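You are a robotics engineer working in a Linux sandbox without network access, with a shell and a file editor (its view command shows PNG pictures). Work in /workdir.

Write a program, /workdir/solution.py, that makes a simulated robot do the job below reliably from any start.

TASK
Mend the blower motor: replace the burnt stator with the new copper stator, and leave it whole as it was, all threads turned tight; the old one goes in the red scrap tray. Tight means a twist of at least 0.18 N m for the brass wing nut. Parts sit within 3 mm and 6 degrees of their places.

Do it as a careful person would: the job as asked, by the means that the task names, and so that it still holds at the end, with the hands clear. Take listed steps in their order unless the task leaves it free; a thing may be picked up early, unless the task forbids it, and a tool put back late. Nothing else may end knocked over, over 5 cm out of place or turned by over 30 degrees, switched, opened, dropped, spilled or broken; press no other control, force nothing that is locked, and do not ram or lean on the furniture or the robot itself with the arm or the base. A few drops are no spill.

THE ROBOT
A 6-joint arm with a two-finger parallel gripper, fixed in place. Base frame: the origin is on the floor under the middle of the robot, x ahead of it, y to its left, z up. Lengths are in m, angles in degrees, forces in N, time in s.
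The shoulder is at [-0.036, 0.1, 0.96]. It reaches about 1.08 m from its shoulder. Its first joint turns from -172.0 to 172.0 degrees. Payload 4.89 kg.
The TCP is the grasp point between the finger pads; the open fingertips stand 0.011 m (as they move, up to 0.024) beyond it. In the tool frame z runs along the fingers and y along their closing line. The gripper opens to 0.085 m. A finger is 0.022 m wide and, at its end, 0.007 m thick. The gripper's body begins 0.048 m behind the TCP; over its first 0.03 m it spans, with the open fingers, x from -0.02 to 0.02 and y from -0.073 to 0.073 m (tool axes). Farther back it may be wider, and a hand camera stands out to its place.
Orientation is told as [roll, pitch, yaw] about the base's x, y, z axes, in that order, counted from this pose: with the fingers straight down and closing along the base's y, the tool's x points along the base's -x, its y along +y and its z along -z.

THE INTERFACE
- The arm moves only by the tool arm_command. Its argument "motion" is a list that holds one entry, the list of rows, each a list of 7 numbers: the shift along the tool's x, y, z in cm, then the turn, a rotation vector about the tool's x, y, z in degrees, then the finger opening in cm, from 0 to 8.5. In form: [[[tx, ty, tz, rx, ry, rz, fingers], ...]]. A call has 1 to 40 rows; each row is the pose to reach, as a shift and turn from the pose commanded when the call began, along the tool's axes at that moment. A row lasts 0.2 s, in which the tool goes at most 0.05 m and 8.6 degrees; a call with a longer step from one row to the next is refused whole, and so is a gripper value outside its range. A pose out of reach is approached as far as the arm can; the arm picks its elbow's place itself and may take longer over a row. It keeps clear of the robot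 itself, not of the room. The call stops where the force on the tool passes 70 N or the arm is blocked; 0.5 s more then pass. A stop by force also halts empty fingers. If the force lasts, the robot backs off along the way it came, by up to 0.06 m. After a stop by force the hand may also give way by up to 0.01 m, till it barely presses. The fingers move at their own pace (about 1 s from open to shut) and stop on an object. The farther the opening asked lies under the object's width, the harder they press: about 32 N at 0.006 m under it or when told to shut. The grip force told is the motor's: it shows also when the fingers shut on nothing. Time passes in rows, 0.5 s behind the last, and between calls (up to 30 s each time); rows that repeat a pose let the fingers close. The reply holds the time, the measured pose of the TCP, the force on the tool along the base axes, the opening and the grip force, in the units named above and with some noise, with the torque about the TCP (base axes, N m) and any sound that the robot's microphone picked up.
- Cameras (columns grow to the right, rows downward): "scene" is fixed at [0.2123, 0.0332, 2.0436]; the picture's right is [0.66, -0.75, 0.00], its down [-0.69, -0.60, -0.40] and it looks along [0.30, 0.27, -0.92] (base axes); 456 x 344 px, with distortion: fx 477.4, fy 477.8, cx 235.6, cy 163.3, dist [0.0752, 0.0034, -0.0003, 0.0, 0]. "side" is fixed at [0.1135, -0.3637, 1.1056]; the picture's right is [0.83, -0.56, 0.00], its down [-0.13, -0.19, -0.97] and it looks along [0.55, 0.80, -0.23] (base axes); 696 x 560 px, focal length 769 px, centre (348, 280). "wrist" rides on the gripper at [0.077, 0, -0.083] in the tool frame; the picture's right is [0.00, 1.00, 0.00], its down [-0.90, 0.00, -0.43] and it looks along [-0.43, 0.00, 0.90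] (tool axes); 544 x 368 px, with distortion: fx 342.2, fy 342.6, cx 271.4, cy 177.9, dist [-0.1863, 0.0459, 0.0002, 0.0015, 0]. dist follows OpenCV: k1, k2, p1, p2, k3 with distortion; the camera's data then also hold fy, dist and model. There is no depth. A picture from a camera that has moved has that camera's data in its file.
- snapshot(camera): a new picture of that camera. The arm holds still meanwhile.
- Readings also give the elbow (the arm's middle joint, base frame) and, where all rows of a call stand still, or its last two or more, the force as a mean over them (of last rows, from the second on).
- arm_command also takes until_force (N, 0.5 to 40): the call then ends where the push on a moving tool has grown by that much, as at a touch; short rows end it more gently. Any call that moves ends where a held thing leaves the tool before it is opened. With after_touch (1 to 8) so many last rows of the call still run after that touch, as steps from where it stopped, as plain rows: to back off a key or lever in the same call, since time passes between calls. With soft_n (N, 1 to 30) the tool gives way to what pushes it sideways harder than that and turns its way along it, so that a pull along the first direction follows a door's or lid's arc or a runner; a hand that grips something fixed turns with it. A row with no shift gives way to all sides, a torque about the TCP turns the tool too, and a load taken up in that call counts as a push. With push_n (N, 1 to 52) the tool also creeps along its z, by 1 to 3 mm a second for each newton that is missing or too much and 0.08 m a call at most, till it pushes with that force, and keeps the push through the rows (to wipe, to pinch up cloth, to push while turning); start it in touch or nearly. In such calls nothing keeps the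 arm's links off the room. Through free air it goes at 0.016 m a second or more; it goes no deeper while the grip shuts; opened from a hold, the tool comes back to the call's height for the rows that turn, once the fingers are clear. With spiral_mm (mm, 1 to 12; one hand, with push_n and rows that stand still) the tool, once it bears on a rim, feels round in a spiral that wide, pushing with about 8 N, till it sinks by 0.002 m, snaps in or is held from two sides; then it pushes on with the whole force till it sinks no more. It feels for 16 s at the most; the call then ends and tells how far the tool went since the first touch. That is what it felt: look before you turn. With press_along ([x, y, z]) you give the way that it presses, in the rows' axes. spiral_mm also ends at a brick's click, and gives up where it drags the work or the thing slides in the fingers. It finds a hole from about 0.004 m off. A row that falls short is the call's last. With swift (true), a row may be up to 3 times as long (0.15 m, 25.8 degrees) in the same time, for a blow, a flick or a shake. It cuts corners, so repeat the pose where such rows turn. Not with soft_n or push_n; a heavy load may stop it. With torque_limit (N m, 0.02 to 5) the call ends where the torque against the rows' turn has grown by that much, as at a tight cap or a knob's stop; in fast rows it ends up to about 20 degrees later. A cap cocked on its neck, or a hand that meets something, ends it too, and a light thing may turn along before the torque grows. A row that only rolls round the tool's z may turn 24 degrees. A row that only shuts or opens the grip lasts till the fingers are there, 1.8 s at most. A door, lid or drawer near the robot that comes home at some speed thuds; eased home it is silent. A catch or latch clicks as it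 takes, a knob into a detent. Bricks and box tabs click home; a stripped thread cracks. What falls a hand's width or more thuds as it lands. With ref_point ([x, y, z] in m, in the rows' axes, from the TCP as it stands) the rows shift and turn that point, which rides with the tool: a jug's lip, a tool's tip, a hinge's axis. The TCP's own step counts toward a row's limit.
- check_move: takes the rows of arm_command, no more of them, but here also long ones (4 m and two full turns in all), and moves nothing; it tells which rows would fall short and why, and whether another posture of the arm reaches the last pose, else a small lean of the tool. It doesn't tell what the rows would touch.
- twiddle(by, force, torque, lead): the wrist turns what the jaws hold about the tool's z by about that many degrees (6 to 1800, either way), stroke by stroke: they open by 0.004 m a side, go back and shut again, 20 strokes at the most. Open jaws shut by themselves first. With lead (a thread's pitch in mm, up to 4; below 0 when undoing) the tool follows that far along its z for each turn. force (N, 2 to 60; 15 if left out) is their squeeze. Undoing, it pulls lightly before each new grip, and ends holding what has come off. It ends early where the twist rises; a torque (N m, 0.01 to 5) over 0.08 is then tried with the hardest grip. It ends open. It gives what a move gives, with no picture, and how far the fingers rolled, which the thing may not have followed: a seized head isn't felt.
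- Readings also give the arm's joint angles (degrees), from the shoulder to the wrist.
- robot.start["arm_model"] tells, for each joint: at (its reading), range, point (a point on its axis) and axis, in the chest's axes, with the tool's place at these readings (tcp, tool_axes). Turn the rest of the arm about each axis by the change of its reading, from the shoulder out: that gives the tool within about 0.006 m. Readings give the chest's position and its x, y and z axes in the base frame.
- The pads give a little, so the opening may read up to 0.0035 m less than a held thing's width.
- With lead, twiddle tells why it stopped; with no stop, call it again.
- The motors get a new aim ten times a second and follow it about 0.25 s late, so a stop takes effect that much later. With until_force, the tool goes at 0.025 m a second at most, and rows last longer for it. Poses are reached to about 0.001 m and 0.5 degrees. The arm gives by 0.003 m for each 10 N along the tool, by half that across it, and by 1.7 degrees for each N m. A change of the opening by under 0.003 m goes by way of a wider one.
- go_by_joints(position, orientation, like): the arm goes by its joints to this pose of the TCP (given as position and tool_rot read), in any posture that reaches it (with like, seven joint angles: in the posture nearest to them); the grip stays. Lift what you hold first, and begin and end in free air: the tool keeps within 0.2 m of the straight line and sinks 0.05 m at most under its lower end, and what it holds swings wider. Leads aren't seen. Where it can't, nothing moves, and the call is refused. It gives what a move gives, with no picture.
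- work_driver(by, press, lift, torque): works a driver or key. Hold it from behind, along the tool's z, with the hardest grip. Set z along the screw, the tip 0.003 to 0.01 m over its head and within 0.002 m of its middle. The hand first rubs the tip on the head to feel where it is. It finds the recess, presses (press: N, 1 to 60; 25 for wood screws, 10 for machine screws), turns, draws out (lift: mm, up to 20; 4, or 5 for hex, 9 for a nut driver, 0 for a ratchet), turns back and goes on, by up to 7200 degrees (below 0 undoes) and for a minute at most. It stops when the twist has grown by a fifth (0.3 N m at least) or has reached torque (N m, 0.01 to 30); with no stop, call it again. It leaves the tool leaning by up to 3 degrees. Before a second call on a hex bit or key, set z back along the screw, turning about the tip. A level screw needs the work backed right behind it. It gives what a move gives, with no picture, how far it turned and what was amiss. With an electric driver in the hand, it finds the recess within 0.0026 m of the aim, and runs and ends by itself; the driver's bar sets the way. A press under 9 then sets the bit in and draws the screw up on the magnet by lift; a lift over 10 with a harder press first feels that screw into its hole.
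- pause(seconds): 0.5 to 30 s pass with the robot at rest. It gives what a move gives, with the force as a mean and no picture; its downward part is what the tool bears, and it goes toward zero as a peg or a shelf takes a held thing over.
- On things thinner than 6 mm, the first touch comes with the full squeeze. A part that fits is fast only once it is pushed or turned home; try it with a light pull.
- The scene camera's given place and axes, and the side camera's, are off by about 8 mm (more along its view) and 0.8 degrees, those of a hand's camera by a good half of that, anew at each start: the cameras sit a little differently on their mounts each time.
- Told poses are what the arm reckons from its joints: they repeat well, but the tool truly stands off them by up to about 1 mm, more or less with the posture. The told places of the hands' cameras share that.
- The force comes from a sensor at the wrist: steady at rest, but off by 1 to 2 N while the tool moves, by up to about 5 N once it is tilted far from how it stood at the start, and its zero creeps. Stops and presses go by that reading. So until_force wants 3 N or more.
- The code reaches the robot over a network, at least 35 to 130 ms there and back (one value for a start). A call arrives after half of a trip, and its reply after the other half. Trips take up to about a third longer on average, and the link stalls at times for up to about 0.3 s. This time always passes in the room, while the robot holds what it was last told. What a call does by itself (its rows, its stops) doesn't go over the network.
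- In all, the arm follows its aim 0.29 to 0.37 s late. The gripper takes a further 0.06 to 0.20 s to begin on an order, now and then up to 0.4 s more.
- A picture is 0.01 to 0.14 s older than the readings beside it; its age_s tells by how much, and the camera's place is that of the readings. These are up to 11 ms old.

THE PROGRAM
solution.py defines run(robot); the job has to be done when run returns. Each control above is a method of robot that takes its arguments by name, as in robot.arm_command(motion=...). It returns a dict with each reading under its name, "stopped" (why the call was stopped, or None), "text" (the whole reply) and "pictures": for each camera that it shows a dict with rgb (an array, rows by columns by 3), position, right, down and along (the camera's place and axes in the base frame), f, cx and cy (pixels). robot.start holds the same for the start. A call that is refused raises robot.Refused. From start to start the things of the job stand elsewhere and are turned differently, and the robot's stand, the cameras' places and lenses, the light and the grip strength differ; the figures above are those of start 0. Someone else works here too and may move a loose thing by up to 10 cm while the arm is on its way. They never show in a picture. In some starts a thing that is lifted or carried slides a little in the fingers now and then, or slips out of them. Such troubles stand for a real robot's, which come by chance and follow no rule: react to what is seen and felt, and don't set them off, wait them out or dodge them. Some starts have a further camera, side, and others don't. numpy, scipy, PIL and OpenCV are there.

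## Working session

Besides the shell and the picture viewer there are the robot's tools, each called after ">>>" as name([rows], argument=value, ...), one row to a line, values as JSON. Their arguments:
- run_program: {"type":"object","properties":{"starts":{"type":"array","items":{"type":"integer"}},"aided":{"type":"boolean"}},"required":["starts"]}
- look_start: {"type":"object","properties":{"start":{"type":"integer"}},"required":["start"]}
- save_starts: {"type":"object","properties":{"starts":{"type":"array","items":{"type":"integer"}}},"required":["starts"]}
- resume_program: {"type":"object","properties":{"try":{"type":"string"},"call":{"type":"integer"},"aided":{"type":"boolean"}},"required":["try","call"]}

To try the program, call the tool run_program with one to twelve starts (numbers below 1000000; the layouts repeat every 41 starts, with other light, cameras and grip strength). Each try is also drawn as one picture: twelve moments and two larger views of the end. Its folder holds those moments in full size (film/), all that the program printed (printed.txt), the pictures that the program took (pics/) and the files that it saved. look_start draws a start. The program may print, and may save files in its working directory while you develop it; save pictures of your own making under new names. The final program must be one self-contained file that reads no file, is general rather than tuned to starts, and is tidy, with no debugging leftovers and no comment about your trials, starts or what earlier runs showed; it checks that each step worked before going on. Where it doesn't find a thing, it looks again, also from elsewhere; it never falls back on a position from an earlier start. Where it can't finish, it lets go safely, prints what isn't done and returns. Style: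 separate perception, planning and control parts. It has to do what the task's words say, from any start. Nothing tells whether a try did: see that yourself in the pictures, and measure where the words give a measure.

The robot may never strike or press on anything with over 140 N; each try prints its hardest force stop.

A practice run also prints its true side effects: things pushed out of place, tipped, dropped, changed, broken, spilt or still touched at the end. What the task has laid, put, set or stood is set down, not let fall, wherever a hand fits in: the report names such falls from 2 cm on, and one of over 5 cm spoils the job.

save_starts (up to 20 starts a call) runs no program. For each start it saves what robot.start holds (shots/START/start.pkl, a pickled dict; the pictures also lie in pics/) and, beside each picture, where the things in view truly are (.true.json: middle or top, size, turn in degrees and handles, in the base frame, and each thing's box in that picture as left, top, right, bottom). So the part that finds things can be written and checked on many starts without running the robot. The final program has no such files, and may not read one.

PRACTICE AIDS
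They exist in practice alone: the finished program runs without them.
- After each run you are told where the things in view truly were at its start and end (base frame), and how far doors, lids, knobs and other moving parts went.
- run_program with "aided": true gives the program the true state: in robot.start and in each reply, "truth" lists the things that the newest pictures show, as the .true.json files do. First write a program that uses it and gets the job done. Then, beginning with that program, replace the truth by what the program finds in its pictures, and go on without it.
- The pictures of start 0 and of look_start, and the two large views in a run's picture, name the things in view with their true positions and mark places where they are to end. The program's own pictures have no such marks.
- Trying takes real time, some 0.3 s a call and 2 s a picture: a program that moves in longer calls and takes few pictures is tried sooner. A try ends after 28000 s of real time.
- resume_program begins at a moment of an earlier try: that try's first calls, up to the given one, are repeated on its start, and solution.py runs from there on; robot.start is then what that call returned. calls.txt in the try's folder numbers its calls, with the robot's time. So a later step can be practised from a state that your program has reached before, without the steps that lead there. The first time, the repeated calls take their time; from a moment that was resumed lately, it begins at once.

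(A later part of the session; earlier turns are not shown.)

```bash
cd /workdir; cat src/p2*
```

```text
# ======================================================================================
# Perception: cameras, colours, and the poses of things from their outlines
# ======================================================================================

def sample(image, pixels):
    """Bilinear lookup at an array of pixel positions."""
    grid = np.asarray(pixels, np.float32)
    if not grid.size:
        return np.zeros(grid.shape[:-1] + image.shape[2:], image.dtype)
    flat = grid.reshape(-1, grid.shape[-2], 2) if grid.ndim > 1 else grid[None, None]
    values = cv2.remap(image, flat, None, cv2.INTER_LINEAR)
    return values.reshape(grid.shape[:-1] + image.shape[2:])


def ramp(values, zero, one):
    return np.clip((values - zero) / (one - zero), 0, 1)


OPPONENT = np.float32([[0.4, 1.0, 0.5], [0.4, -1.0, 0.5], [0.2, 0.0, -1.0]])


class Tones:
    """How well each pixel fits each material, judged against the bench's own colour."""

    def __init__(self, rgb, usable):
        logs = np.log(rgb + 6)
        red, blue, light = logs[..., 0] - logs[..., 1], logs[..., 2] - logs[..., 1], logs[..., 1]
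        tan = (usable > 0) & (abs(red - 0.15) < 0.14) & (abs(blue + 0.36) < 0.18) & (light > 4)
        base = [np.median(c[tan]) if tan.sum() > 500 else usual
                for c, usual in ((red, 0.14), (blue, -0.34), (light, 5))]
        red, blue, light = red - base[0], blue - base[1], light - base[2]
        self.light = light
        self.bench = (ramp(abs(red - 0.02), 0.16, 0.08) * ramp(abs(blue + 0.03), 0.2, 0.12)
                      * ramp(light, -1.3, -0.9))
        self.plate = ramp(red, -0.21, -0.28) * ramp(blue, 0.25, 0.33) * ramp(light, 0.4, 0.1)
        self.steel = (ramp(red, -0.27, -0.21) * ramp(red, 0, -0.06) * ramp(blue, 0.08, 0.17)
                      * ramp(light, -0.9, -0.5))
        self.brass = ramp(blue, -0.12, -0.28) * ramp(red, 0.36, 0.26)
        self.copper = ramp(red, 0.25, 0.42) * ramp(blue, 0, -0.14)
        self.red = ramp(red, 0.35, 0.55) * ramp(blue, -0.08, 0.06)
        self.burnt = (ramp(light, -0.6, -0.95) * ramp(red, -0.27, -0.19) * ramp(red, 0.22, 0.1)
                      * ramp(blue, -0.08, 0.05))


class View:
    """A picture with its camera; `mount` corrects the camera's told place and axes."""

    def __init__(self, picture, mount=np.zeros(6), hand=None):
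        self.rgb = np.ascontiguousarray(picture["rgb"])
        self.focal = np.array([picture["f"], picture.get("fy", picture["f"])])
        self.centre = np.array([picture["cx"], picture["cy"]])
        self.distortion = np.array(picture.get("dist", np.zeros(5)), float)
        axes = np.array([picture["right"], picture["down"], picture["along"]]).T
        self.told = Pose(picture["position"], Rotation.from_matrix(axes).as_matrix())
        self.pose = self.mounted(mount)
        self.hand = hand
        self.open = np.ones(self.rgb.shape[:2], np.float32)
        self.open[[0, 1, -2, -1]] = self.open[:, [0, 1, -2, -1]] = 0
        if hand is not None:
            fingers = Body(Shape(hand.shape.solids[:6]), hand.pose)
            self.open *= 1 - cv2.dilate(self.silhouette(fingers), np.ones((5, 5)))
        self.smooth = cv2.GaussianBlur(self.rgb.astype(np.float32), (0, 0), 0.7)
        self.contrast = self.smooth @ OPPONENT
        self.tones = Tones(self.smooth, self.open)

    def mounted(self, mount):
        return self.told @ Pose(mount[:3], turn(mount[3:]))

    def project(self, points, pose=None):
        local = (pose or self.pose).local(points)
        depth = np.maximum(local[..., 2], 1e-3)
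        x, y = np.clip(local[..., 0] / depth, -1.4, 1.4), np.clip(local[..., 1] / depth, -1.4, 1.4)
        k1, k2, p1, p2, k3 = self.distortion
        r = x * x + y * y
        gain = 1 + r * (k1 + r * (k2 + r * k3))
        bent = np.stack([x * gain + 2 * p1 * x * y + p2 * (r + 2 * x * x),
                         y * gain + 2 * p2 * x * y + p1 * (r + 2 * y * y)], axis=-1)
        return bent * self.focal + self.centre

    def rays(self, pixels):
        bent = ((np.asarray(pixels, float) - self.centre) / self.focal).reshape(-1, 1, 2)
        flat = cv2.undistortPointsIter(bent, np.eye(3), self.distortion, None, None, (1, 12, 0))
        return unit(np.c_[flat[:, 0], np.ones(len(flat))]) @ self.pose.R.T

    def on_level(self, pixels, z):
        rays = self.rays(pixels)
        return self.pose.p + rays * ((z - self.pose.p[2]) / np.minimum(rays[:, 2], -1e-3))[:, None]

    def scale(self, point):
        """Pixels per metre at a point."""
        return self.focal[0] / np.linalg.norm(point - self.pose.p)

    def silhouette(self, body):
        mask = np.zeros(self.rgb.shape[:2], np.uint8)
        for solid in body.shape.solids:
            pixels = self.project(body.pose @ np.vstack([solid.corners, solid.edges[:, :3]]))
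            cv2.fillConvexPoly(mask, cv2.convexHull(np.int32(pixels * 8)), 1, shift=3)
        return mask


def depth(view, rays, bodies):
    """How far each ray goes before it meets one of the bodies."""
    nearest = np.full(len(rays), np.inf)
    for body in bodies:
        offset = body.middle - view.pose.p
        if len(rays) and (offset @ offset - (rays @ offset) ** 2).min() < body.shape.radius ** 2:
            nearest = np.minimum(nearest, body.hits(view.pose.p, rays).min(axis=0))
    return nearest


def visible_outline(view, body, others=()):
    """The body's edge points in sight (own frame), and the edges' normals in the picture."""
    outline = body.shape.outline(body.pose.local(view.pose.p))
    outline = outline[sample(view.open, view.project(body.pose @ outline[:, :3])) > 0.5]
    rays = body.pose @ outline[:, :3] - view.pose.p
    outline = outline[depth(view, unit(rays), [body, *others]) > np.linalg.norm(rays, axis=1) - 5e-4]
    points = outline[:, :3]
    along = unit(view.project(body.pose @ (points + 0.0003 * outline[:, 3:]))
                 - view.project(body.pose @ points))
    return points, np.c_[-along[:, 1], along[:, 0]]


def edge_offsets(view, pixels, normals, reach):
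    """For each outline pixel: how far along its normal the best edge lies, and its weight."""
    span = math.ceil(2 * reach) + 3
    steps = np.arange(-span, span + 1) / 2
    profile = sample(view.contrast, pixels[:, None] + normals[:, None] * steps[:, None])
    slope = np.linalg.norm(profile[:, 2:] - profile[:, :-2], axis=-1)
    slope /= profile[..., 0].mean(axis=1, keepdims=True) + 30
    left, middle, right = slope[:, :-2], slope[:, 1:-1], slope[:, 2:]
    steps = steps[2:-2]
    strength = middle ** 2 / (middle ** 2 + 0.05 ** 2) * ((middle >= left) & (middle > right))
    best = np.argmax(np.sqrt(middle) * strength * np.exp(-(steps / reach) ** 2), axis=1)
    pick = np.arange(len(pixels)), best
    curve = np.minimum(left[pick] - 2 * middle[pick] + right[pick], -1e-6)
    return steps[best] + np.clip((left[pick] - right[pick]) / curve / 4, -0.5, 0.5), strength[pick]


def slack(across, up, tilt, yaw):
    """The expected errors of a pose: three shifts and three turns."""
    return np.array([across, across, up, tilt, tilt, yaw])


MOUNT_SLACK = slack(0.005, 0.008, 0.5, 0.5)


def align(views, body, errors, others=(), reach=0.003, mount=None, axes=np.eye(3)):
    """Moves a body, within its expected errors, until its outline lies on the pictures' edges.

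    With `mount`, the camera's mounting is fitted too.
    Returns the pose, the share of the outline that found an edge, and the mounting.
    """
    scales = np.r_[errors, [] if mount is None else MOUNT_SLACK]
    state = np.zeros(len(scales))

    def unpack(values):
        values = values * scales
        pose = body.moved(axes @ values[:3], axes @ values[3:6])
        return pose, None if mount is None else mount + values[6:]

    def pixels_at(values, outlines):
        pose, fitted = unpack(values)
        return [view.project(pose @ points, None if fitted is None else view.mounted(fitted))
                for view, (points, _) in zip(views, outlines)]

    share = 0.0
    for stage, fraction in enumerate((1, 0.7, 0.5, 0.3, 0.2, 0.1)):
        pose, fitted = unpack(state)
        if fitted is not None:
            for view in views:
                view.pose = view.mounted(fitted)
        if stage % 2 == 0:
            outlines = [visible_outline(view, Body(body.shape, pose), others) for view in views]
        normals = np.vstack([normal for _, normal in outlines])
        if len(normals) < 12:
            return pose, 0.0, fitted
        pixels = pixels_at(state, outlines)
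        reaches = [max(1.5, fraction * reach * view.scale(pose.p)) for view in views]
        found = [edge_offsets(view, at, normal, limit)
                 for view, at, (_, normal), limit in zip(views, pixels, outlines, reaches) if len(at)]
        offsets, weights = (np.concatenate(part) for part in zip(*found))
        origin = np.vstack(pixels)
        slopes = np.array([np.sum((np.vstack(pixels_at(state + step, outlines)) - origin) * normals, 1)
                           for step in np.eye(len(state)) * 0.01]).T / 0.01
        change = np.zeros(len(state))
        for _ in range(4):
            misses = offsets - slopes @ change
            trust = 0.25 * weights / (1 + (misses / (0.4 * np.mean(reaches))) ** 2)
            change = np.linalg.solve((slopes.T * trust) @ slopes + np.eye(len(state)),
                                     (slopes.T * trust) @ offsets - state)
        state = state + change
        share = float(np.mean(weights * (abs(offsets - slopes @ change) < 1)))
    pose, fitted = unpack(state)
    return pose, share, fitted


def level_grid(centre, half, cell):
    steps = np.arange(-half, half + cell / 2, cell)
    xs, ys = np.meshgrid(centre[0] + steps, centre[1] + steps)
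    return np.stack([xs, ys, np.full_like(xs, centre[2])], axis=-1)


def ring_mean(image, inner, outer):
    """The mean over a ring round each pixel; radii in pixels."""
    r = np.hypot(*np.mgrid[-int(outer):int(outer) + 1, -int(outer):int(outer) + 1])
    kernel = ((r >= inner) & (r <= outer)).astype(np.float32)
    return cv2.filter2D(image, -1, kernel / kernel.sum(), borderType=cv2.BORDER_CONSTANT)


def peaks(score, spacing, floor, most):
    """Rows and columns of the highest local maxima."""
    size = 2 * int(spacing) + 1
    rows, columns = np.nonzero((score >= cv2.dilate(score, np.ones((size, size)))) & (score > floor))
    order = np.argsort(-score[rows, columns])[:most]
    return rows[order], columns[order]


def motor_hints(view, bench_z, cell=0.006):
    """Places where a steel drum stands on a blue plate on the bench, likeliest first."""
    grid = level_grid((0, 0, bench_z), 1.15, cell)
    low, high = view.project(grid), view.project(grid + NUT_SEAT * Z)
    plate = ring_mean(sample(view.tones.plate * view.open, low), 0.045 / cell, 0.08 / cell)
    steel = ring_mean(sample(view.tones.steel * view.open, high), 0, 0.038 / cell)
    bench = ring_mean(sample(view.tones.bench * view.open, low), 0.1 / cell, 0.15 / cell)
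    return grid[peaks(np.minimum(plate, 0.45) * steel * bench ** 2, 0.08 / cell, 0.015, 3)]


def vent_rings(view, centre, half):
    """Poses of a shield whose ring of vents is seen near a point, the fullest ring first."""
    cell = VENT_RADIUS / 5
    pixels = view.project(level_grid(centre, half, cell))
    light = sample(view.tones.light, pixels)
    darkness = ring_mean(light, 6.5, 8.5) - ring_mean(light, 0, 3.5)
    darkness *= ring_mean(sample(view.tones.steel * view.open, pixels), 7, 9) > 0.4
    rows, columns = peaks(darkness, 5, 0.35, 40)
    dots, rings = np.c_[columns, rows] * cell, {}
    gaps = np.linalg.norm(dots[:, None] - dots, axis=-1)
    spacing = np.linalg.norm(VENTS[1] - VENTS[0])
    for b in range(len(dots)):
        for a, c in itertools.permutations(np.nonzero(abs(gaps[b] / spacing - 1) < 0.4)[0], 2):
            first, second = dots[b] - dots[a], dots[c] - dots[b]
            if not 22 < wrap(heading(second) - heading(first)) < 72:
                continue
            pairs = {0: a, 1: b, 2: c}
            for k in (3, 7, 4, 6, 5):
                plane = np.c_[VENTS[:, :2], np.ones(8)]
                affine = np.linalg.lstsq(plane[list(pairs)], dots[list(pairs.values())], rcond=None)[0]
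                misses = np.linalg.norm(dots - plane[k] @ affine, axis=1)
                if misses.min() < 0.2 * spacing and misses.argmin() not in pairs.values():
                    pairs[k] = misses.argmin()
            if len(pairs) >= 5:
                rings[frozenset(pairs.values())] = pairs
    poses = []
    for pairs in sorted(rings.values(), key=len, reverse=True)[:4]:
        chosen = list(pairs.values())
        rays = view.rays(pixels[rows[chosen], columns[chosen]]) @ view.pose.R
        _, turns, shifts, _ = cv2.solvePnPGeneric(
            VENTS[list(pairs)] * (1, 1, 0), rays[:, :2] / rays[:, 2:], np.eye(3), None,
            flags=cv2.SOLVEPNP_IPPE)
        poses += [view.pose @ Pose(shift.ravel(), cv2.Rodrigues(vector)[0]) @ Pose(-SHIELD_FACE * Z)
                  for vector, shift in zip(turns, shifts) if np.isfinite(vector).all()]
    return poses


def find_motor(view, hint):
    """The closed motor near a hint, with its x axis to the robot's right; None if not seen."""
    rim = np.array([(x, y, PLATE_TOP) for x in np.linspace(-0.072, 0.072, 9)
                    for y in np.linspace(-0.052, 0.052, 7)])
    best, best_share = None, 0.4
    for ring in vent_rings(view, hint + NUT_SEAT * Z, 0.15):
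        origin = ring @ (SHIELD_FACE * Z) - NUT_SEAT * Z
        poses = [Pose.standing(origin, ring.yaw + 45 * k) for k in range(4)]
        blue = [sample(view.tones.plate, view.project(pose @ rim)).mean() for pose in poses]
        if ring.tilt > 15 or max(blue) < 0.25:
            continue
        body = Body(CLOSED_MOTOR, poses[np.argmax(blue)])
        pose, share, _ = align([view], body, slack(0.006, 0.01, 1, 3), reach=0.004)
        if share > best_share:
            best, best_share = pose, share
    if best is not None and best.R[:, 1] @ best.p < 0:
        best = best.turned(180 * Z)
    return best


def calibrate(sightings, height=None):
    """The motor's pose and the hand camera's mounting, from (view, motor as seen there) pairs."""
    marks = np.vstack([VENTS + SHIELD_SEAT * Z, SCREWS])
    first = Pose.standing(sightings[-1][1].p, sightings[-1][1].yaw)
    free = np.array([1, 1, height is None])
    if height is not None:
        first.p[2] = height

    def pose_of(values):
        return first.shifted(values[6:9] * free / 100).turned(values[9] * Z)

    def misses(values):
        points = pose_of(values) @ marks
        return np.concatenate([values[:6] / 2, values[8:9] / 100] + [
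            np.ravel(view.project(points, view.mounted(values[:6] * MOUNT_SLACK))
                     - view.project(seen @ marks, view.told)) for view, seen in sightings])

    values = least_squares(misses, np.zeros(10), loss="soft_l1").x
    motor, _, mount = align([view for view, _ in sightings], Body(CLOSED_MOTOR, pose_of(values)),
                            slack(0.005, 0.005 * free[2], 0, 2), reach=0.0012,
                            mount=values[:6] * MOUNT_SLACK)
    return motor, mount


def bare_bench(view):
    """Where a picture shows nothing but the bench's top."""
    light = view.tones.light
    flat = cv2.dilate(light, np.ones((3, 3))) - cv2.erode(light, np.ones((3, 3))) < 0.16
    return np.float32((view.tones.bench * view.open > 0.5) & flat)


class Patch:
    """The part of a picture round a point, sampled coarsely, for comparing with a model."""

    def __init__(self, view, kind, point, others, margin):
        self.view, self.kind = view, kind
        scale = view.scale(point) * 1.15
        self.step = max(1.0, kind.shape.radius * scale / 20)
        self.border = math.ceil(margin * scale / self.step)
        half = math.ceil(kind.shape.radius * scale / self.step) + self.border
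        offsets = np.arange(-half, half + 1) * self.step
        pixels = view.project(point) + np.stack(np.meshgrid(offsets, offsets), axis=-1)
        rays = view.rays(pixels)
        front = depth(view, rays, others).reshape(pixels.shape[:2])
        inner = slice(self.border, len(offsets) - self.border)
        self.rays = rays.reshape(*front.shape, 3)[inner, inner]
        self.seen = sample(view.open, pixels) * (front > np.linalg.norm(point - view.pose.p) - 0.004)
        self.tone = sample(getattr(view.tones, kind.tone), pixels) * self.seen
        self.unexplained = self.tone * np.isinf(front)

    def match(self, body):
        """The ray to the body's middle where its colour overlaps best, and that overlap (0 to 1)."""
        hits = body.hits(self.view.pose.p, self.rays.reshape(-1, 3))
        whole = np.isfinite(hits.min(axis=0))
        tinted = whole & np.isin(hits.argmin(axis=0), self.kind.tinted)
        whole, model = (np.float32(mask).reshape(self.rays.shape[:2]) for mask in (whole, tinted))
        beside = cv2.dilate(whole, np.ones((9, 9))) - model
        shared, area, excess = (
            cv2.matchTemplate(np.float32(image), mask, cv2.TM_CCORR)
            for image, mask in ((self.tone, model), (self.seen, model), (self.unexplained, beside)))
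        overlap = shared / (np.maximum(area, 0.5 * model.sum()) + excess + 1)
        row, column = np.unravel_index(overlap.argmax(), overlap.shape)
        pixel = self.view.project(body.middle) + (np.array([column, row]) - self.border) * self.step
        return self.view.rays(pixel)[0], float(overlap.max())


@dataclass
class Sighting:
    """A fitted pose, with the shares of the thing's colour and outline that were found there."""
    pose: Pose
    overlap: float
    edges: float

    @property
    def score(self):
        return self.overlap + self.edges + 0.08 * (self.pose.tilt < 0.1)

    def fits(self, kind):
        return self.overlap > 0.35 and self.edges > kind.least_edges and self.overlap + self.edges > 0.85


SCORE = attrgetter("score")


def judge(views, kind, pose, others, errors, reach=0.002, axes=np.eye(3)):
    """Fits a pose to the pictures' edges and tells how well it agrees."""
    pose, edges, _ = align(views, Body(kind.shape, pose), errors, others, reach, axes=axes)
    body = Body(kind.shape, pose)
    overlaps = [Patch(view, kind, body.middle, others, 0).match(body)[1] for view in views]
    return Sighting(pose, float(np.mean(overlaps)), edges)


def has_moved(view, kind, body, others):
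    """Whether a picture shows a thing's colour elsewhere than expected, or not at all."""
    radius = kind.shape.radius
    (_, here), (ray, best) = (Patch(view, kind, body.middle, others, margin).match(body)
                              for margin in (0, 0.6 * radius))
    miss = np.linalg.norm(np.cross(ray, body.middle - view.pose.p))
    return here < 0.25 or (best > here + 0.08 and miss > 0.002 + 0.1 * radius)


def crossing(views, rays, height):
    """The point nearest to a ray from each view (for one view: at a height), and the worst miss."""
    across = [np.eye(3) - np.outer(ray, ray) for ray in rays]
    pull = 1e-4 * np.outer(Z, Z)
    point = np.linalg.solve(sum(across) + pull,
                            sum(a @ view.pose.p for a, view in zip(across, views)) + height * pull @ Z)
    return point, max(np.linalg.norm(a @ (point - view.pose.p)) for a, view in zip(across, views))


def rough_poses(views, kind, point, others):
    """For each way that a thing may lie near a point: how well its colour matches, and its pose."""
    shape = kind.shape
    patches = [Patch(view, kind, point, others, 0.6 * shape.radius) for view in views]

    def matched(R):
        body = Body(shape, Pose(point - R @ shape.middle, R))
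        rays, overlaps = zip(*(patch.match(body) for patch in patches))
        middle, miss = crossing(views, rays, 2 * point[2] - body.bottom - shape.middle[2])
        return np.mean(overlaps) - miss / shape.radius, body.pose.shifted(middle - point)

    for tilt in (0, *kind.tilts):
        flat = tilt in (0, 180)
        for spin in (0,) if flat else kind.spins:
            attitude = turn(tilt * X) @ turn(spin * Z)
            yaws = np.arange(0, (kind.period or 1) if flat else 360, 15)
            overlap, pose = max((matched(turn(yaw * Z) @ attitude) for yaw in yaws), key=itemgetter(0))
            yield overlap + flat, pose


def fine_pose(views, kind, pose, others, level):
    """Fits a rough pose; one that is nearly upright is made so, and stood on the bench if near it."""
    radius = kind.shape.radius
    reach, yaw = min(0.12 * radius, 0.005), 8 * bool(kind.period)
    tilt = 6 if kind.tilts and (pose.tilt > 1 or len(views) > 1) else 0
    errors = slack(0.002, 0.001 * len(views), tilt, yaw or tilt)
    seen = judge(views, kind, pose, others, errors, reach)
    if radius * math.radians(seen.pose.tilt) > 0.0022:
        return seen
    body = Body(kind.shape, seen.pose)
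    pose = body.moved(0 * Z, swing(seen.pose.axis, Z))
    on_bench = abs(pose.p[2] - level) < 0.002
    return judge(views, kind, pose.raised((level - pose.p[2]) * on_bench), others,
                 slack(0.001, 0 if on_bench else 0.001, 0, yaw), reach / 2)


def identify(views, kind, point, others, level):
    """The likeliest pose of a thing whose middle lies near a point."""
    rough = sorted(rough_poses(views, kind, point, others), key=itemgetter(0), reverse=True)
    poses, best = [pose for _, pose in rough[:3 * len(views)]], None
    for _ in range(5):
        seen = max((fine_pose(views, kind, pose, others, level) for pose in poses), key=SCORE)
        if best and seen.score < best.score + 0.01:
            break
        best, body = seen, Body(kind.shape, seen.pose)
        if len(views) < 2 or not kind.tilts or seen.edges > 0.55:
            break
        poses = [body.moved(*change) for way in (X, -X, Y, -Y, Z, -Z) for change in
                 ((0.08 * kind.shape.radius * way, 0 * way), (0 * way, 12 * way), (0 * way, 28 * way))]
    return best


def colour_hints(view, kind, bench, others, most=3):
    """Pixels where a patch of the kind's colour lies over the bench."""
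    level = bench.level + kind.shape.middle[2]
    cell = kind.shape.radius / 6
    grid = level_grid(np.r_[view.on_level(view.centre, level)[0, :2], level], 0.42, cell)
    pixels = view.project(grid)
    tone = sample(getattr(view.tones, kind.tone) * view.open, pixels) * bench.covers(grid)
    rays = unit(grid - view.pose.p)
    for twin in (body for body in others if body.shape is kind.shape):
        tone *= np.linalg.norm(np.cross(rays, twin.middle - view.pose.p), axis=-1) > kind.shape.radius
    return pixels[peaks(ring_mean(tone, 0, 5), 5, 0.05, most)]


def find(view, kind, bench, others):
    """The sightings of a kind of thing anywhere in a picture, the best first."""
    sightings = []
    for pixel in colour_hints(view, kind, bench, others):
        points = [view.on_level(pixel, support + kind.shape.middle[2])[0]
                  for support in bench.supports(view, pixel, others)]
        sightings.append(max((identify([view], kind, point, others, bench.level) for point in points),
                             key=SCORE))
    return sorted((seen for seen in sightings if seen.overlap > 0.25), key=SCORE, reverse=True)


def coil_phase(views, pose):
    """By how much a stator's eight coils are turned against its pose."""
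    rim, wave = circle(0.0298, 0.0355)[:, :3], 0
    for view in views:
        copper = sample(view.tones.copper, view.project(pose @ rim))
        ripple = copper - uniform_filter1d(copper, len(rim) // 8, mode="wrap")
        far_side = np.maximum(0, -rim[:, :2] @ unit(pose.local(view.pose.p)[:2]))
        wave += np.sum(far_side * ripple * np.exp(8j * np.arctan2(rim[:, 1], rim[:, 0])))
    return math.degrees(np.angle(wave)) / 8
```

```bash
cd /workdir; cat src/p3*
```

```text
# ======================================================================================
# Planning: reach, clearance, grasps, parking places and paths
# ======================================================================================

FINGERS_DOWN = np.diag([-1.0, 1.0, -1.0])
ROLL_LIMIT = 165
ALL_ROUND = range(0, 360, 15)


def hand_pose(p, yaw, lean=(0, 0, 0)):
    """Fingers down, with the camera on the side opposite to `yaw`; then leant over."""
    return Pose(p, turn(lean) @ turn(yaw * Z) @ FINGERS_DOWN)


def tips_at(point, yaw, width, lean=(0, 0, 0)):
    """The hand's pose with its fingertips, shut on a width, at a point."""
    return hand_pose(point, yaw, lean).backed(fingertip(width))


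def lean_and_yaw(hand):
    lean = swing(-Z, hand.axis)
    return lean, heading(-(turn(-lean) @ hand.R)[:, 0])


def read_pose(reply):
    axes = Rotation.from_euler("xyz", reply["tool_rot"], degrees=True).as_matrix()
    return Pose(reply["position"], axes @ FINGERS_DOWN)


class Kinematics:
    """The arm's geometry, read from its model."""

    def __init__(self, start):
        model = start["arm_model"]
        point, axis = np.array(model["point"]), np.array(model["axis"])
        tcp = np.array(model["tcp"])

        def between(a, b):
            return np.linalg.norm(np.cross(point[b] - point[a], unit(axis[a])))

        self.base = np.r_[point[0, :2], point[1, 2]] + start["chest position"]
        self.span = between(1, 3) + between(3, 4)
        self.sideways = (point[6] - point[0]) @ axis[1]
        self.wrist = between(6, 5)
        self.tool = abs((tcp - point[5]) @ axis[6])
        self.camera = read_pose(start).inverse @ View(start["pictures"]["wrist"]).pose

    def swivel(self, p):
        """The first joint's angle with the wrist over a point."""
        offset = p - self.base
        return heading(offset) - math.degrees(
            math.asin(min(1, self.sideways / max(math.hypot(*offset[:2]), 1e-6))))

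    def posture(self, hand):
        """Spare reach, the last joint's angle, and the middles of the wrist's housings."""
        third = hand.p - self.tool * hand.axis
        across = towards(self.swivel(third) + 90)
        back = unit(np.cross(across, hand.axis))
        second = third + self.wrist * back
        first = second - self.sideways * across
        roll = math.degrees(math.atan2(np.cross(back, hand.R[:, 0]) @ hand.axis, back @ hand.R[:, 0]))
        return self.span - np.linalg.norm(first - self.base), roll, np.array([first, second, third])

    def reaches(self, hand, spare=0.002):
        left, roll, _ = self.posture(hand)
        return spare <= left < 0.5 and abs(roll) <= ROLL_LIMIT

    def outward(self, p):
        return unit((p - self.base) * (1, 1, 0))

    def within_reach(self, hand, spare=0.004):
        """The pose, drawn in towards the robot as far as its reach demands."""
        for _ in range(4):
            lack = spare - self.posture(hand)[0]
            if lack > 0:
                hand = hand.shifted(-1.05 * lack * self.outward(hand.p))
        return hand

    def viewpoint(self, target, distance, yaw=0.0, pitch=0.0):
        """A pose that has the hand camera look at a point; `yaw` counts from the way out to it."""
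        yaw += heading(self.outward(target))
        hand = hand_pose((0, 0, 0), yaw, pitch * towards(yaw + 90))
        return self.within_reach(hand.shifted(target - hand @ self.camera @ (distance * Z)))

    def lean_to_reach(self, hand):
        """The least outward lean of the fingers that brings a pose within reach."""
        lack = max(0.0, 0.001 - self.posture(hand)[0])
        return np.cross(self.outward(hand.p), Z) * math.degrees(lack / (self.tool + 0.03))

    def path(self, start, goal, pace, turn_pace=8.0):
        """Rows from one pose to another, eased at both ends; the wrist keeps off its stop."""
        (lean_a, yaw_a), (lean_b, yaw_b) = lean_and_yaw(start), lean_and_yaw(goal)
        swivel_a, swivel_b = (self.swivel(pose.p - self.tool * pose.axis) for pose in (start, goal))
        roll = wrap(swivel_b - swivel_a) + wrap(yaw_b - swivel_b) - wrap(yaw_a - swivel_a)
        length = max(np.linalg.norm(goal.p - start.p) / pace,
                     (abs(roll) + np.linalg.norm(lean_b - lean_a)) / turn_pace)
        count = math.ceil(length + 1.2) if length > 0.7 else 1
        speeds = np.minimum(1, 0.4 * np.minimum(np.arange(count) + 1, np.arange(count, 0, -1)))
        while speeds.sum() < length:
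            speeds = np.insert(speeds, len(speeds) // 2, 1)
        return [hand_pose(start.p + s * (goal.p - start.p), yaw_a + s * roll,
                          lean_a + s * (lean_b - lean_a)) for s in np.cumsum(speeds) / speeds.sum()]


@lru_cache(maxsize=None)
def skin(shape):
    """Points on a shape's edges, a few millimetres apart."""
    points = np.vstack([np.vstack([solid.corners, solid.edges[:, :3]]) for solid in shape.solids])
    return points[np.unique(np.round(points / 0.004), axis=0, return_index=True)[1]]


def gap(first, second, enough=0.03):
    """The least distance between two bodies, if it is under `enough`."""
    least = enough
    for a, b in ((first, second), (second, first)):
        points = a.pose @ skin(a.shape)
        points = points[np.linalg.norm(points - b.middle, axis=1) < b.shape.radius + enough]
        if len(points):
            least = min(least, b.distance(points).min())
    return least


@dataclass
class Grasp:
    """The hand's pose in a part's frame, the width it holds and its opening before."""
    hand: Pose
    width: float
    opening: float
    awkwardness: float = 0.0
    tolerance: float = 0.003
    keeps_tilt: bool = False


def tilt_when_set_down(hand):
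    """The tilt at which a grasp can set its part down: upright, nearly so, or else on its side.

    Near the bench the fingers can lean only so far, and less if that brings the camera down.
    """
    lacking = max(0.0, 180 - hand.tilt - (40 if hand.R[2, 0] < 0 else 55))
    return lacking if lacking < 31 else max(lacking, 90)


def grasps_from_above(height, width, opening, step):
    return [Grasp(tips_at(height * Z, yaw, width), width, opening) for yaw in range(0, 360, step)]


def grasps_round(height, width, opening, yaws, leans, depths, offsets=(0,)):
    """Grasps from all round level lines through a part's axis.

    The fingertips pass the line by one of the depths and stand aside by one of the offsets.
    A grasp is awkward if the line lies near the pads' edges or if it cannot right the part.
    """
    grasps = []
    for yaw, lean, passed, offset in itertools.product(yaws, leans, depths, offsets):
        hand = (hand_pose(height * Z, yaw, lean * towards(yaw + 90))
                @ Pose((offset, 0, passed - fingertip(width))))
        edginess = max(0.0, 0.006 - min(passed, FINGER_HALF - abs(offset)))
        grasps.append(Grasp(hand, width, opening, 2 + tilt_when_set_down(hand) / 22 + 400 * edginess))
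    return grasps


def low_hand(point, yaw, lean, opening):
    """The hand's pose with its pads over a point and their lower corners at that point's height."""
    hand = hand_pose(point, yaw, lean * towards(yaw + 90))
    side = -math.copysign(FINGER_HALF, hand.R[2, 0])
    past = side * (1 - abs(lean) / 45) ** 2 * unit(hand.R[:, 0] * (1, 1, 0))
    return hand.shifted(past - hand.R @ (side, 0, fingertip(opening)))


def nut_grasps(nut, floor):
    """Grasps of a wing nut, however it lies, with the fingertips at a given height.

    Held across its wings it can be righted. Pinched from another side it may swing round
    as the fingers close, and it is only moved.
    """
    corners, wings = nut.pose @ NUT.corners, nut.pose @ WING_ENDS
    if not nut.bottom - 0.004 < floor < nut.top - 0.003:
        return
    lines = [(yaw, nut.pose @ (NUT_HUB / 2 * Z), True) for yaw in ALL_ROUND]
    if wings[:, 2].min() > floor:
        lines += [(heading(wings[1] - wings[0]) + 90 * side, wings.mean(axis=0), False) for side in SIDES]
    for yaw, centre, pinch in lines:
        across = towards(yaw + 90)
        spread = (corners[corners[:, 2] > floor - 0.001] - centre) @ across
        width, middle = np.ptp(spread), centre + (spread.min() + spread.max()) / 2 * across
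        for lean in np.arange(-45, 46, 15 if pinch else 7.5):
            hand = nut.pose.inverse @ low_hand(np.r_[middle[:2], floor], yaw, lean, width + 0.008)
            cost = 2 + (lean / 30) ** 2
            if pinch:
                yield Grasp(hand, width, width + 0.008, cost + 6 + 100 * width,
                            tolerance=max(0.003, width - NUT_HUB + 0.001), keeps_tilt=True)
            elif tilt_when_set_down(hand) < 90:
                yield Grasp(hand, width, width + 0.008, cost + (tilt_when_set_down(hand) / 25) ** 2, 0.004)


def resting_hand(load, grasp, hand):
    """The hand's pose with its load standing at the origin; it keeps the yaw that it has now."""
    lean, yaw = lean_and_yaw(grasp.hand)
    lean = lean - unit(lean) * tilt_when_set_down(grasp.hand)
    down = hand_pose((0, 0, 0), yaw, lean).turned((lean_and_yaw(hand)[1] - yaw) * Z)
    down = Pose(R=hand.R) if grasp.keeps_tilt else down
    part = Body(load.shape, down @ load.pose)
    lowest = min(part.bottom, Body(hand_shape(round(grasp.width, 3)), down).bottom - 0.0012)
    return down.shifted(-np.r_[part.middle[:2], lowest])


WING_GRASPS = grasps_from_above(NUT_HUB + 0.001, WING_THICKNESS, 0.02, 180)
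BOSS_GRASPS = grasps_from_above(SHIELD_FACE + 0.002, BOSS_WIDTH, 0.045, 15)
CORE_GRASPS = grasps_from_above(CORE_TOP - 0.0065, CORE_WIDTH, WIDEST, 15)
COIL_GRASPS = grasps_from_above(CORE_TOP + 0.002, COIL_WIDTH, 0.078, 15)
STATOR_GRASPS = (
    grasps_round(STATOR_HEIGHT / 2, CORE_WIDTH, WIDEST, ALL_ROUND, range(-135, 136, 15), (0.008, 0.002))
    + [replace(grasp, awkwardness=3) for grasp in COIL_GRASPS])

# A part can be put in its place with a fitting grasp; a moving grasp only gets it to a better spot.
FITTING_GRASPS = {WING_NUT: WING_GRASPS, END_SHIELD: BOSS_GRASPS, NEW_STATOR: CORE_GRASPS,
                  OLD_STATOR: CORE_GRASPS + COIL_GRASPS}
MOVING_GRASPS = {
    WING_NUT: grasps_round(0.0135, WING_THICKNESS, 0.016, (0, 180), range(-45, 46, 15), (0.002, 0, -0.002)),
    END_SHIELD: grasps_round(0.035, BOSS_WIDTH, 0.04, ALL_ROUND, range(-60, 61, 10), (0.004, 0.001),
                             (0, -0.006, 0.006))
    + grasps_round(SHIELD_FACE / 2, SHIELD_WIDTH, WIDEST, (45, 60, 120, 135, 225, 240, 300, 315),
                   range(-175, 176, 7), (0.008,)),
    NEW_STATOR: STATOR_GRASPS, OLD_STATOR: STATOR_GRASPS}

TRAVEL_HEIGHT = 0.046
OVER_POSTS = 0.01
POSTS = np.array([(0, 0, SHAFT_TOP)] + [(side * STUD_SPACING, 0, STUD_TOP) for side in SIDES])
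LEAFLET = Shape([Slab([(0.148, 0), (0.32, 0), (0.32, 0.27), (0.265, 0.27)], Y, Z, -0.23, 0.23)])


class Workplace:
    """What is known of the bench and of the things on it."""

    CELL = 0.005

    def __init__(self, kinematics, motor):
        self.kinematics, self.motor = kinematics, motor
        self.bodies = {"base": Body(BASE, motor), "leaflet": Body(LEAFLET, motor)}
        self.grid = level_grid(motor.p, 0.45, self.CELL)
        self.bare = np.zeros(self.grid.shape[:2], bool)
        self.seated, self.last_seen, self.missed = set(), {}, []
        for name in (*NUTS, "end shield", "old stator"):
            self.note_seated(name)

    @property
    def level(self):
        return self.motor.p[2]

    def seat(self, name):
        """A part's place on the motor."""
        if name in NUTS:
            return self.motor @ Pose((NUTS[name] * STUD_SPACING, 0, NUT_SEAT))
        return self.motor.raised(SHIELD_SEAT if name == "end shield" else STATOR_SEAT)

    def note(self, name, pose):
        """Notes a thing's pose; of two that look alike, the one nearer to what it was before."""
        before = self.last_seen.get(name)
        if before and KINDS[name].period and before.pose.R[:, 0] @ pose.R[:, 0] < 0:
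            pose = pose @ Pose.standing((0, 0, 0), 180)
        self.bodies[name] = self.last_seen[name] = Body(KINDS[name].shape, pose)

    def note_seated(self, name):
        self.note(name, self.seat(name))
        self.seated.add(name)

    def note_motor(self, motor):
        self.motor = motor
        self.grid[..., 2] = self.level
        self.bodies.update(base=Body(BASE, motor), leaflet=Body(LEAFLET, motor))
        for name in list(self.seated):
            self.note_seated(name)

    def forget(self, name):
        self.bodies.pop(name, None)
        self.seated.discard(name)

    def is_on_bench(self, name):
        return self.bodies[name].bottom < self.level + 0.0025

    def is_on_stud(self, name):
        pose, seat = self.bodies[name].pose, self.seat(name)
        return pose.tilt < 10 and apart(pose.p, seat.p) < 0.003 and abs(pose.p[2] - seat.p[2]) < 0.008

    def is_in_tray(self, name):
        body = self.bodies[name]
        local = self.bodies["tray"].pose.local(body.pose @ body.shape.corners)
        return abs(local[:, :2]).max() < TRAY_HALF and local[:, 2].min() < TRAY_FLOOR + 0.004

    def rise_off_posts(self, body):
        """How far a part must rise to clear the shaft or stud that it sits on; None if on neither."""
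        tops = [top[2] for top in self.motor @ POSTS if apart(top, body.middle) < 0.03]
        if tops and body.bottom > self.level + 0.02:
            return max(0.004, max(tops) + OVER_POSTS - body.bottom)
        return None

    def admits(self, body):
        """Whether a thing can be at a pose: over the bench, and not where its twin is."""
        return (self.covers(body.middle, 0.04) and body.bottom > self.level - 0.006 and
                all(np.linalg.norm(body.middle - other.middle) > 0.016
                    for other in self.others() if other.shape is body.shape))

    def note_bare_bench(self, view):
        self.bare |= sample(bare_bench(view), view.project(self.grid)) > 0.5

    def covers(self, points, margin=0.0):
        """Whether points lie over the bench in front of the leaflet."""
        local = self.motor.local(points)
        return (abs(local[..., 0]) < 0.44 + margin) & (abs(local[..., 1] + 0.03) < 0.175 + margin)

    def supports(self, view, pixel, others):
        """The heights at which a thing seen at a pixel may rest."""
        rays = view.rays(pixel)
        hit = view.pose.p[2] + rays[0, 2] * depth(view, rays, others)[0]
        return [self.level, hit] if 0.002 < hit - self.level < SHAFT_TOP else [self.level]

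    def others(self, *names):
        return [body for name, body in self.bodies.items() if name not in names]

    def clearance(self, hand, opening, without=(), load=None):
        """The least gap from the hand and its load to other things; below 0 on a collision."""
        body = Body(hand_shape(round(opening, 3)), hand)
        housings = self.kinematics.posture(hand)[2]
        floor = min((hand @ body.shape.corners)[:, 2].min(), housings[:, 2].min() - 0.08)
        if floor < self.level + 0.001:
            return floor - self.level - 0.001
        movers = [body] + ([Body(load.shape, hand @ load.pose)] if load else [])
        return min(min(other.distance(housings).min() - 0.07, *(gap(m, other) for m in movers))
                   for other in self.others(*without))

    def clear_way(self, start, goal, opening, without=(), load=None, margin=0.005):
        rows = self.kinematics.path(start, goal, 0.012, 12)
        return all(self.kinematics.reaches(row, -0.001) and
                   self.clearance(row, opening, without, load) >= margin for row in rows)

    def route(self, start, goal, opening, without=(), load=None):
        """The lowest clear way found from one pose to another, as a list of poses, or None."""
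        line = [start] + self.kinematics.path(start, goal, 0.005, 2)
        margin = min(0.008, *(self.clearance(end, opening, without, load) - 0.001
                              for end in (start, goal)))
        ways = [[]]
        for lift in (0, 0.02, 0.045, 0.075, 0.11, 0.15):
            height = max(start.p[2], goal.p[2]) + lift
            for shares in ([0.5], [0.25], [0.75], [0], [1], [0, 0.6], [0.4, 1], [0, 1]):
                stops = [line[round(share * (len(line) - 1))] for share in shares]
                ways.append([self.kinematics.within_reach(stop.raised(height - stop.p[2]), 0.001)
                             for stop in stops])
        for way in ways:
            poses = [start, *way, goal]
            if all(self.clear_way(a, b, opening, without, load, margin)
                   for a, b in zip(poses, poses[1:])):
                return poses[1:]
        return None

    def way_over_the_top(self, start, goal):
        height = max(start.p[2], goal.p[2], self.level + 0.22)
        return [self.kinematics.within_reach(end.raised(height - end.p[2]))
                for end in (start, goal)] + [goal]

    def viewpoint(self, target, distance, yaw=0.0, pitch=0.0):
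        """A pose to look at a point from; farther off or turned if the hand needs the room."""
        for more in np.arange(0, 0.3, 0.03):
            for aside in (0, 30, -30, 60, -60):
                hand = self.kinematics.viewpoint(target, distance + more, yaw + aside, pitch)
                if self.kinematics.reaches(hand) and self.clearance(hand, WIDEST) > 0.015:
                    return hand
        return self.kinematics.viewpoint(self.motor.p, 0.42)

    def close_views(self, name):
        """Two poses from which the camera sees as much as it can of a thing, from different sides."""
        body, options = self.bodies[name], []
        for yaw in (45, -45, 0, 90, -90, 135, -135):
            hand = self.viewpoint(body.middle, 0.16 + 1.2 * body.shape.radius, yaw)
            eye = (hand @ self.kinematics.camera).p
            rays = body.pose @ skin(body.shape) - eye
            blocked = np.min([other.hits(eye, unit(rays)).min(axis=0) for other in self.others(name)], 0)
            hidden = np.mean(blocked < np.linalg.norm(rays, axis=1) - 0.004)
            options.append((hidden + abs(abs(yaw) - 45) / 900, unit(body.middle - eye), hand))
        first, second = min(itertools.combinations(options, 2), key=lambda pair: (
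            pair[0][0] + pair[1][0] + 3 * max(0.0, 0.5 - np.linalg.norm(pair[0][1] - pair[1][1]))))
        return first[2], second[2]

    def search_views(self, name):
        """Targets, distances and sides to look from for a thing that is not where it was."""
        if name in self.last_seen:
            yield self.last_seen[name].middle * (1, 1, 0) + (self.level + 0.02) * Z, 0.33, 0
        for yaw in (0, 70, -70):
            for x, y in ((0, -0.02), (0.18, -0.04), (-0.16, -0.04)):
                yield self.motor @ (x, y, 0.02), 0.34, yaw

    def hover(self, hand, body):
        """The pose from which the hand comes straight in to a grasp."""
        height = max(self.level + TRAVEL_HEIGHT, body.top) + 0.008 - (hand.p + 0.012 * hand.axis)[2]
        return hand.backed(height / max(-hand.axis[2], 0.6))

    def choose_grasp(self, name, grasps):
        """The handiest grasp that the arm reaches and that leaves room round the hand, or None."""
        body, options = self.bodies[name], []
        for grasp in grasps:
            hand = body.pose @ grasp.hand
            lean = 180 - hand.tilt
            if lean < 60 and self.kinematics.reaches(hand):
                roll = abs(self.kinematics.posture(hand)[1])
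                failures = sum(angle_between(hand, old) < 12 for old in self.missed if apart(old.p, hand.p) < 0.02)
                options.append((grasp.awkwardness + lean / 40 + roll / 120 + 3 * failures, grasp, hand))
        best, least = None, np.inf
        for cost, grasp, hand in sorted(options, key=lambda option: option[0]):
            if cost >= least:
                break
            hover = self.hover(hand, body)
            if (self.kinematics.reaches(hover, 0)
                    and gap(Body(hand_shape(round(grasp.width + 0.003, 3)), hand), body) > 0.0003):
                room = min(self.clearance(end, grasp.opening, [name]) for end in (hand, hover))
                cost += 200 * max(0.0, 0.008 - room)
                if room > 0 and cost < least:
                    best, least = grasp, cost
        return best

    def fitting_grasp(self, name):
        return self.choose_grasp(name, FITTING_GRASPS[KINDS[name]])

    def moving_grasp(self, name):
        body, grasps = self.bodies[name], list(MOVING_GRASPS[KINDS[name]])
        if name in NUTS:
            for support in (self.level, self.level + PLATE_TOP, body.bottom + 0.001):
                grasps += nut_grasps(body, support + 0.0011)
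        return self.choose_grasp(name, grasps)

    def open_spots(self, radius, without=()):
        """Points with bare bench all round, and how far that reaches."""
        room = cv2.distanceTransform(np.uint8(self.bare), cv2.DIST_L2, 5)[::2, ::2] * self.CELL
        spots, room = self.grid[::2, ::2][room > radius], room[room > radius]
        for body in self.others(*without):
            room = np.minimum(room, body.distance(spots + 0.006 * Z))
        return spots[room > radius], room[room > radius]

    def parking_place(self, load, grasp, hand):
        """The hand's pose for standing its load as upright as it can, near by and out of the way."""
        radius = np.linalg.norm(load.shape.corners[:, :2], axis=1).max()
        spots, room = self.open_spots(radius + 0.012)
        cost = apart(spots, hand @ load.middle) + 2 * np.maximum(0, radius + 0.045 - room)
        cost += 2 * np.maximum(0, self.motor.local(spots)[:, 1])
        for name in {"tray", "new stator"} & (self.bodies.keys() - self.seated):
            way = self.bodies[name].pose.p - self.motor.p
            share = np.clip((spots - self.motor.p) @ way / (way @ way), 0, 1)
            cost += np.maximum(0, radius + 0.07 - apart(spots, self.motor.p + np.outer(share, way)))
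        down = resting_hand(load, grasp, hand)
        for spot in spots[np.argsort(cost)]:
            for yaw in sorted(range(-180, 180, 30), key=abs):
                goal = Pose.standing(spot, yaw) @ down
                top = (goal @ load.pose).axis
                regrasp = hand_pose(spot + (0.06 - 0.02 * top[2]) * Z, heading(spot), 40 * np.cross(Z, top))
                if self.is_handy(goal, grasp.opening, 0.004) and self.is_handy(regrasp, grasp.opening, 0.012):
                    return goal
        return None

    def is_handy(self, hand, opening, spare):
        """Whether the hand comes in to a pose with reach and room to spare."""
        return (all(self.kinematics.reaches(pose, spare) for pose in (hand, hand.backed(0.07)))
                and self.clearance(hand, opening) > 0.012)

    def placing(self, load, places, opening, without=()):
        """The hand's pose that puts its load at the handiest of several places, or None."""
        def cost(hand):
            room = min(0.008, self.clearance(hand, opening, without))
            return abs(self.kinematics.posture(hand)[1]) / 90 - 150 * room if room > 0 else np.inf

        hands = [place @ load.pose.inverse for place in places]
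        hands = [hand for hand in hands if self.kinematics.reaches(hand) and cost(hand) < np.inf]
        return min(hands, key=cost, default=None)
```

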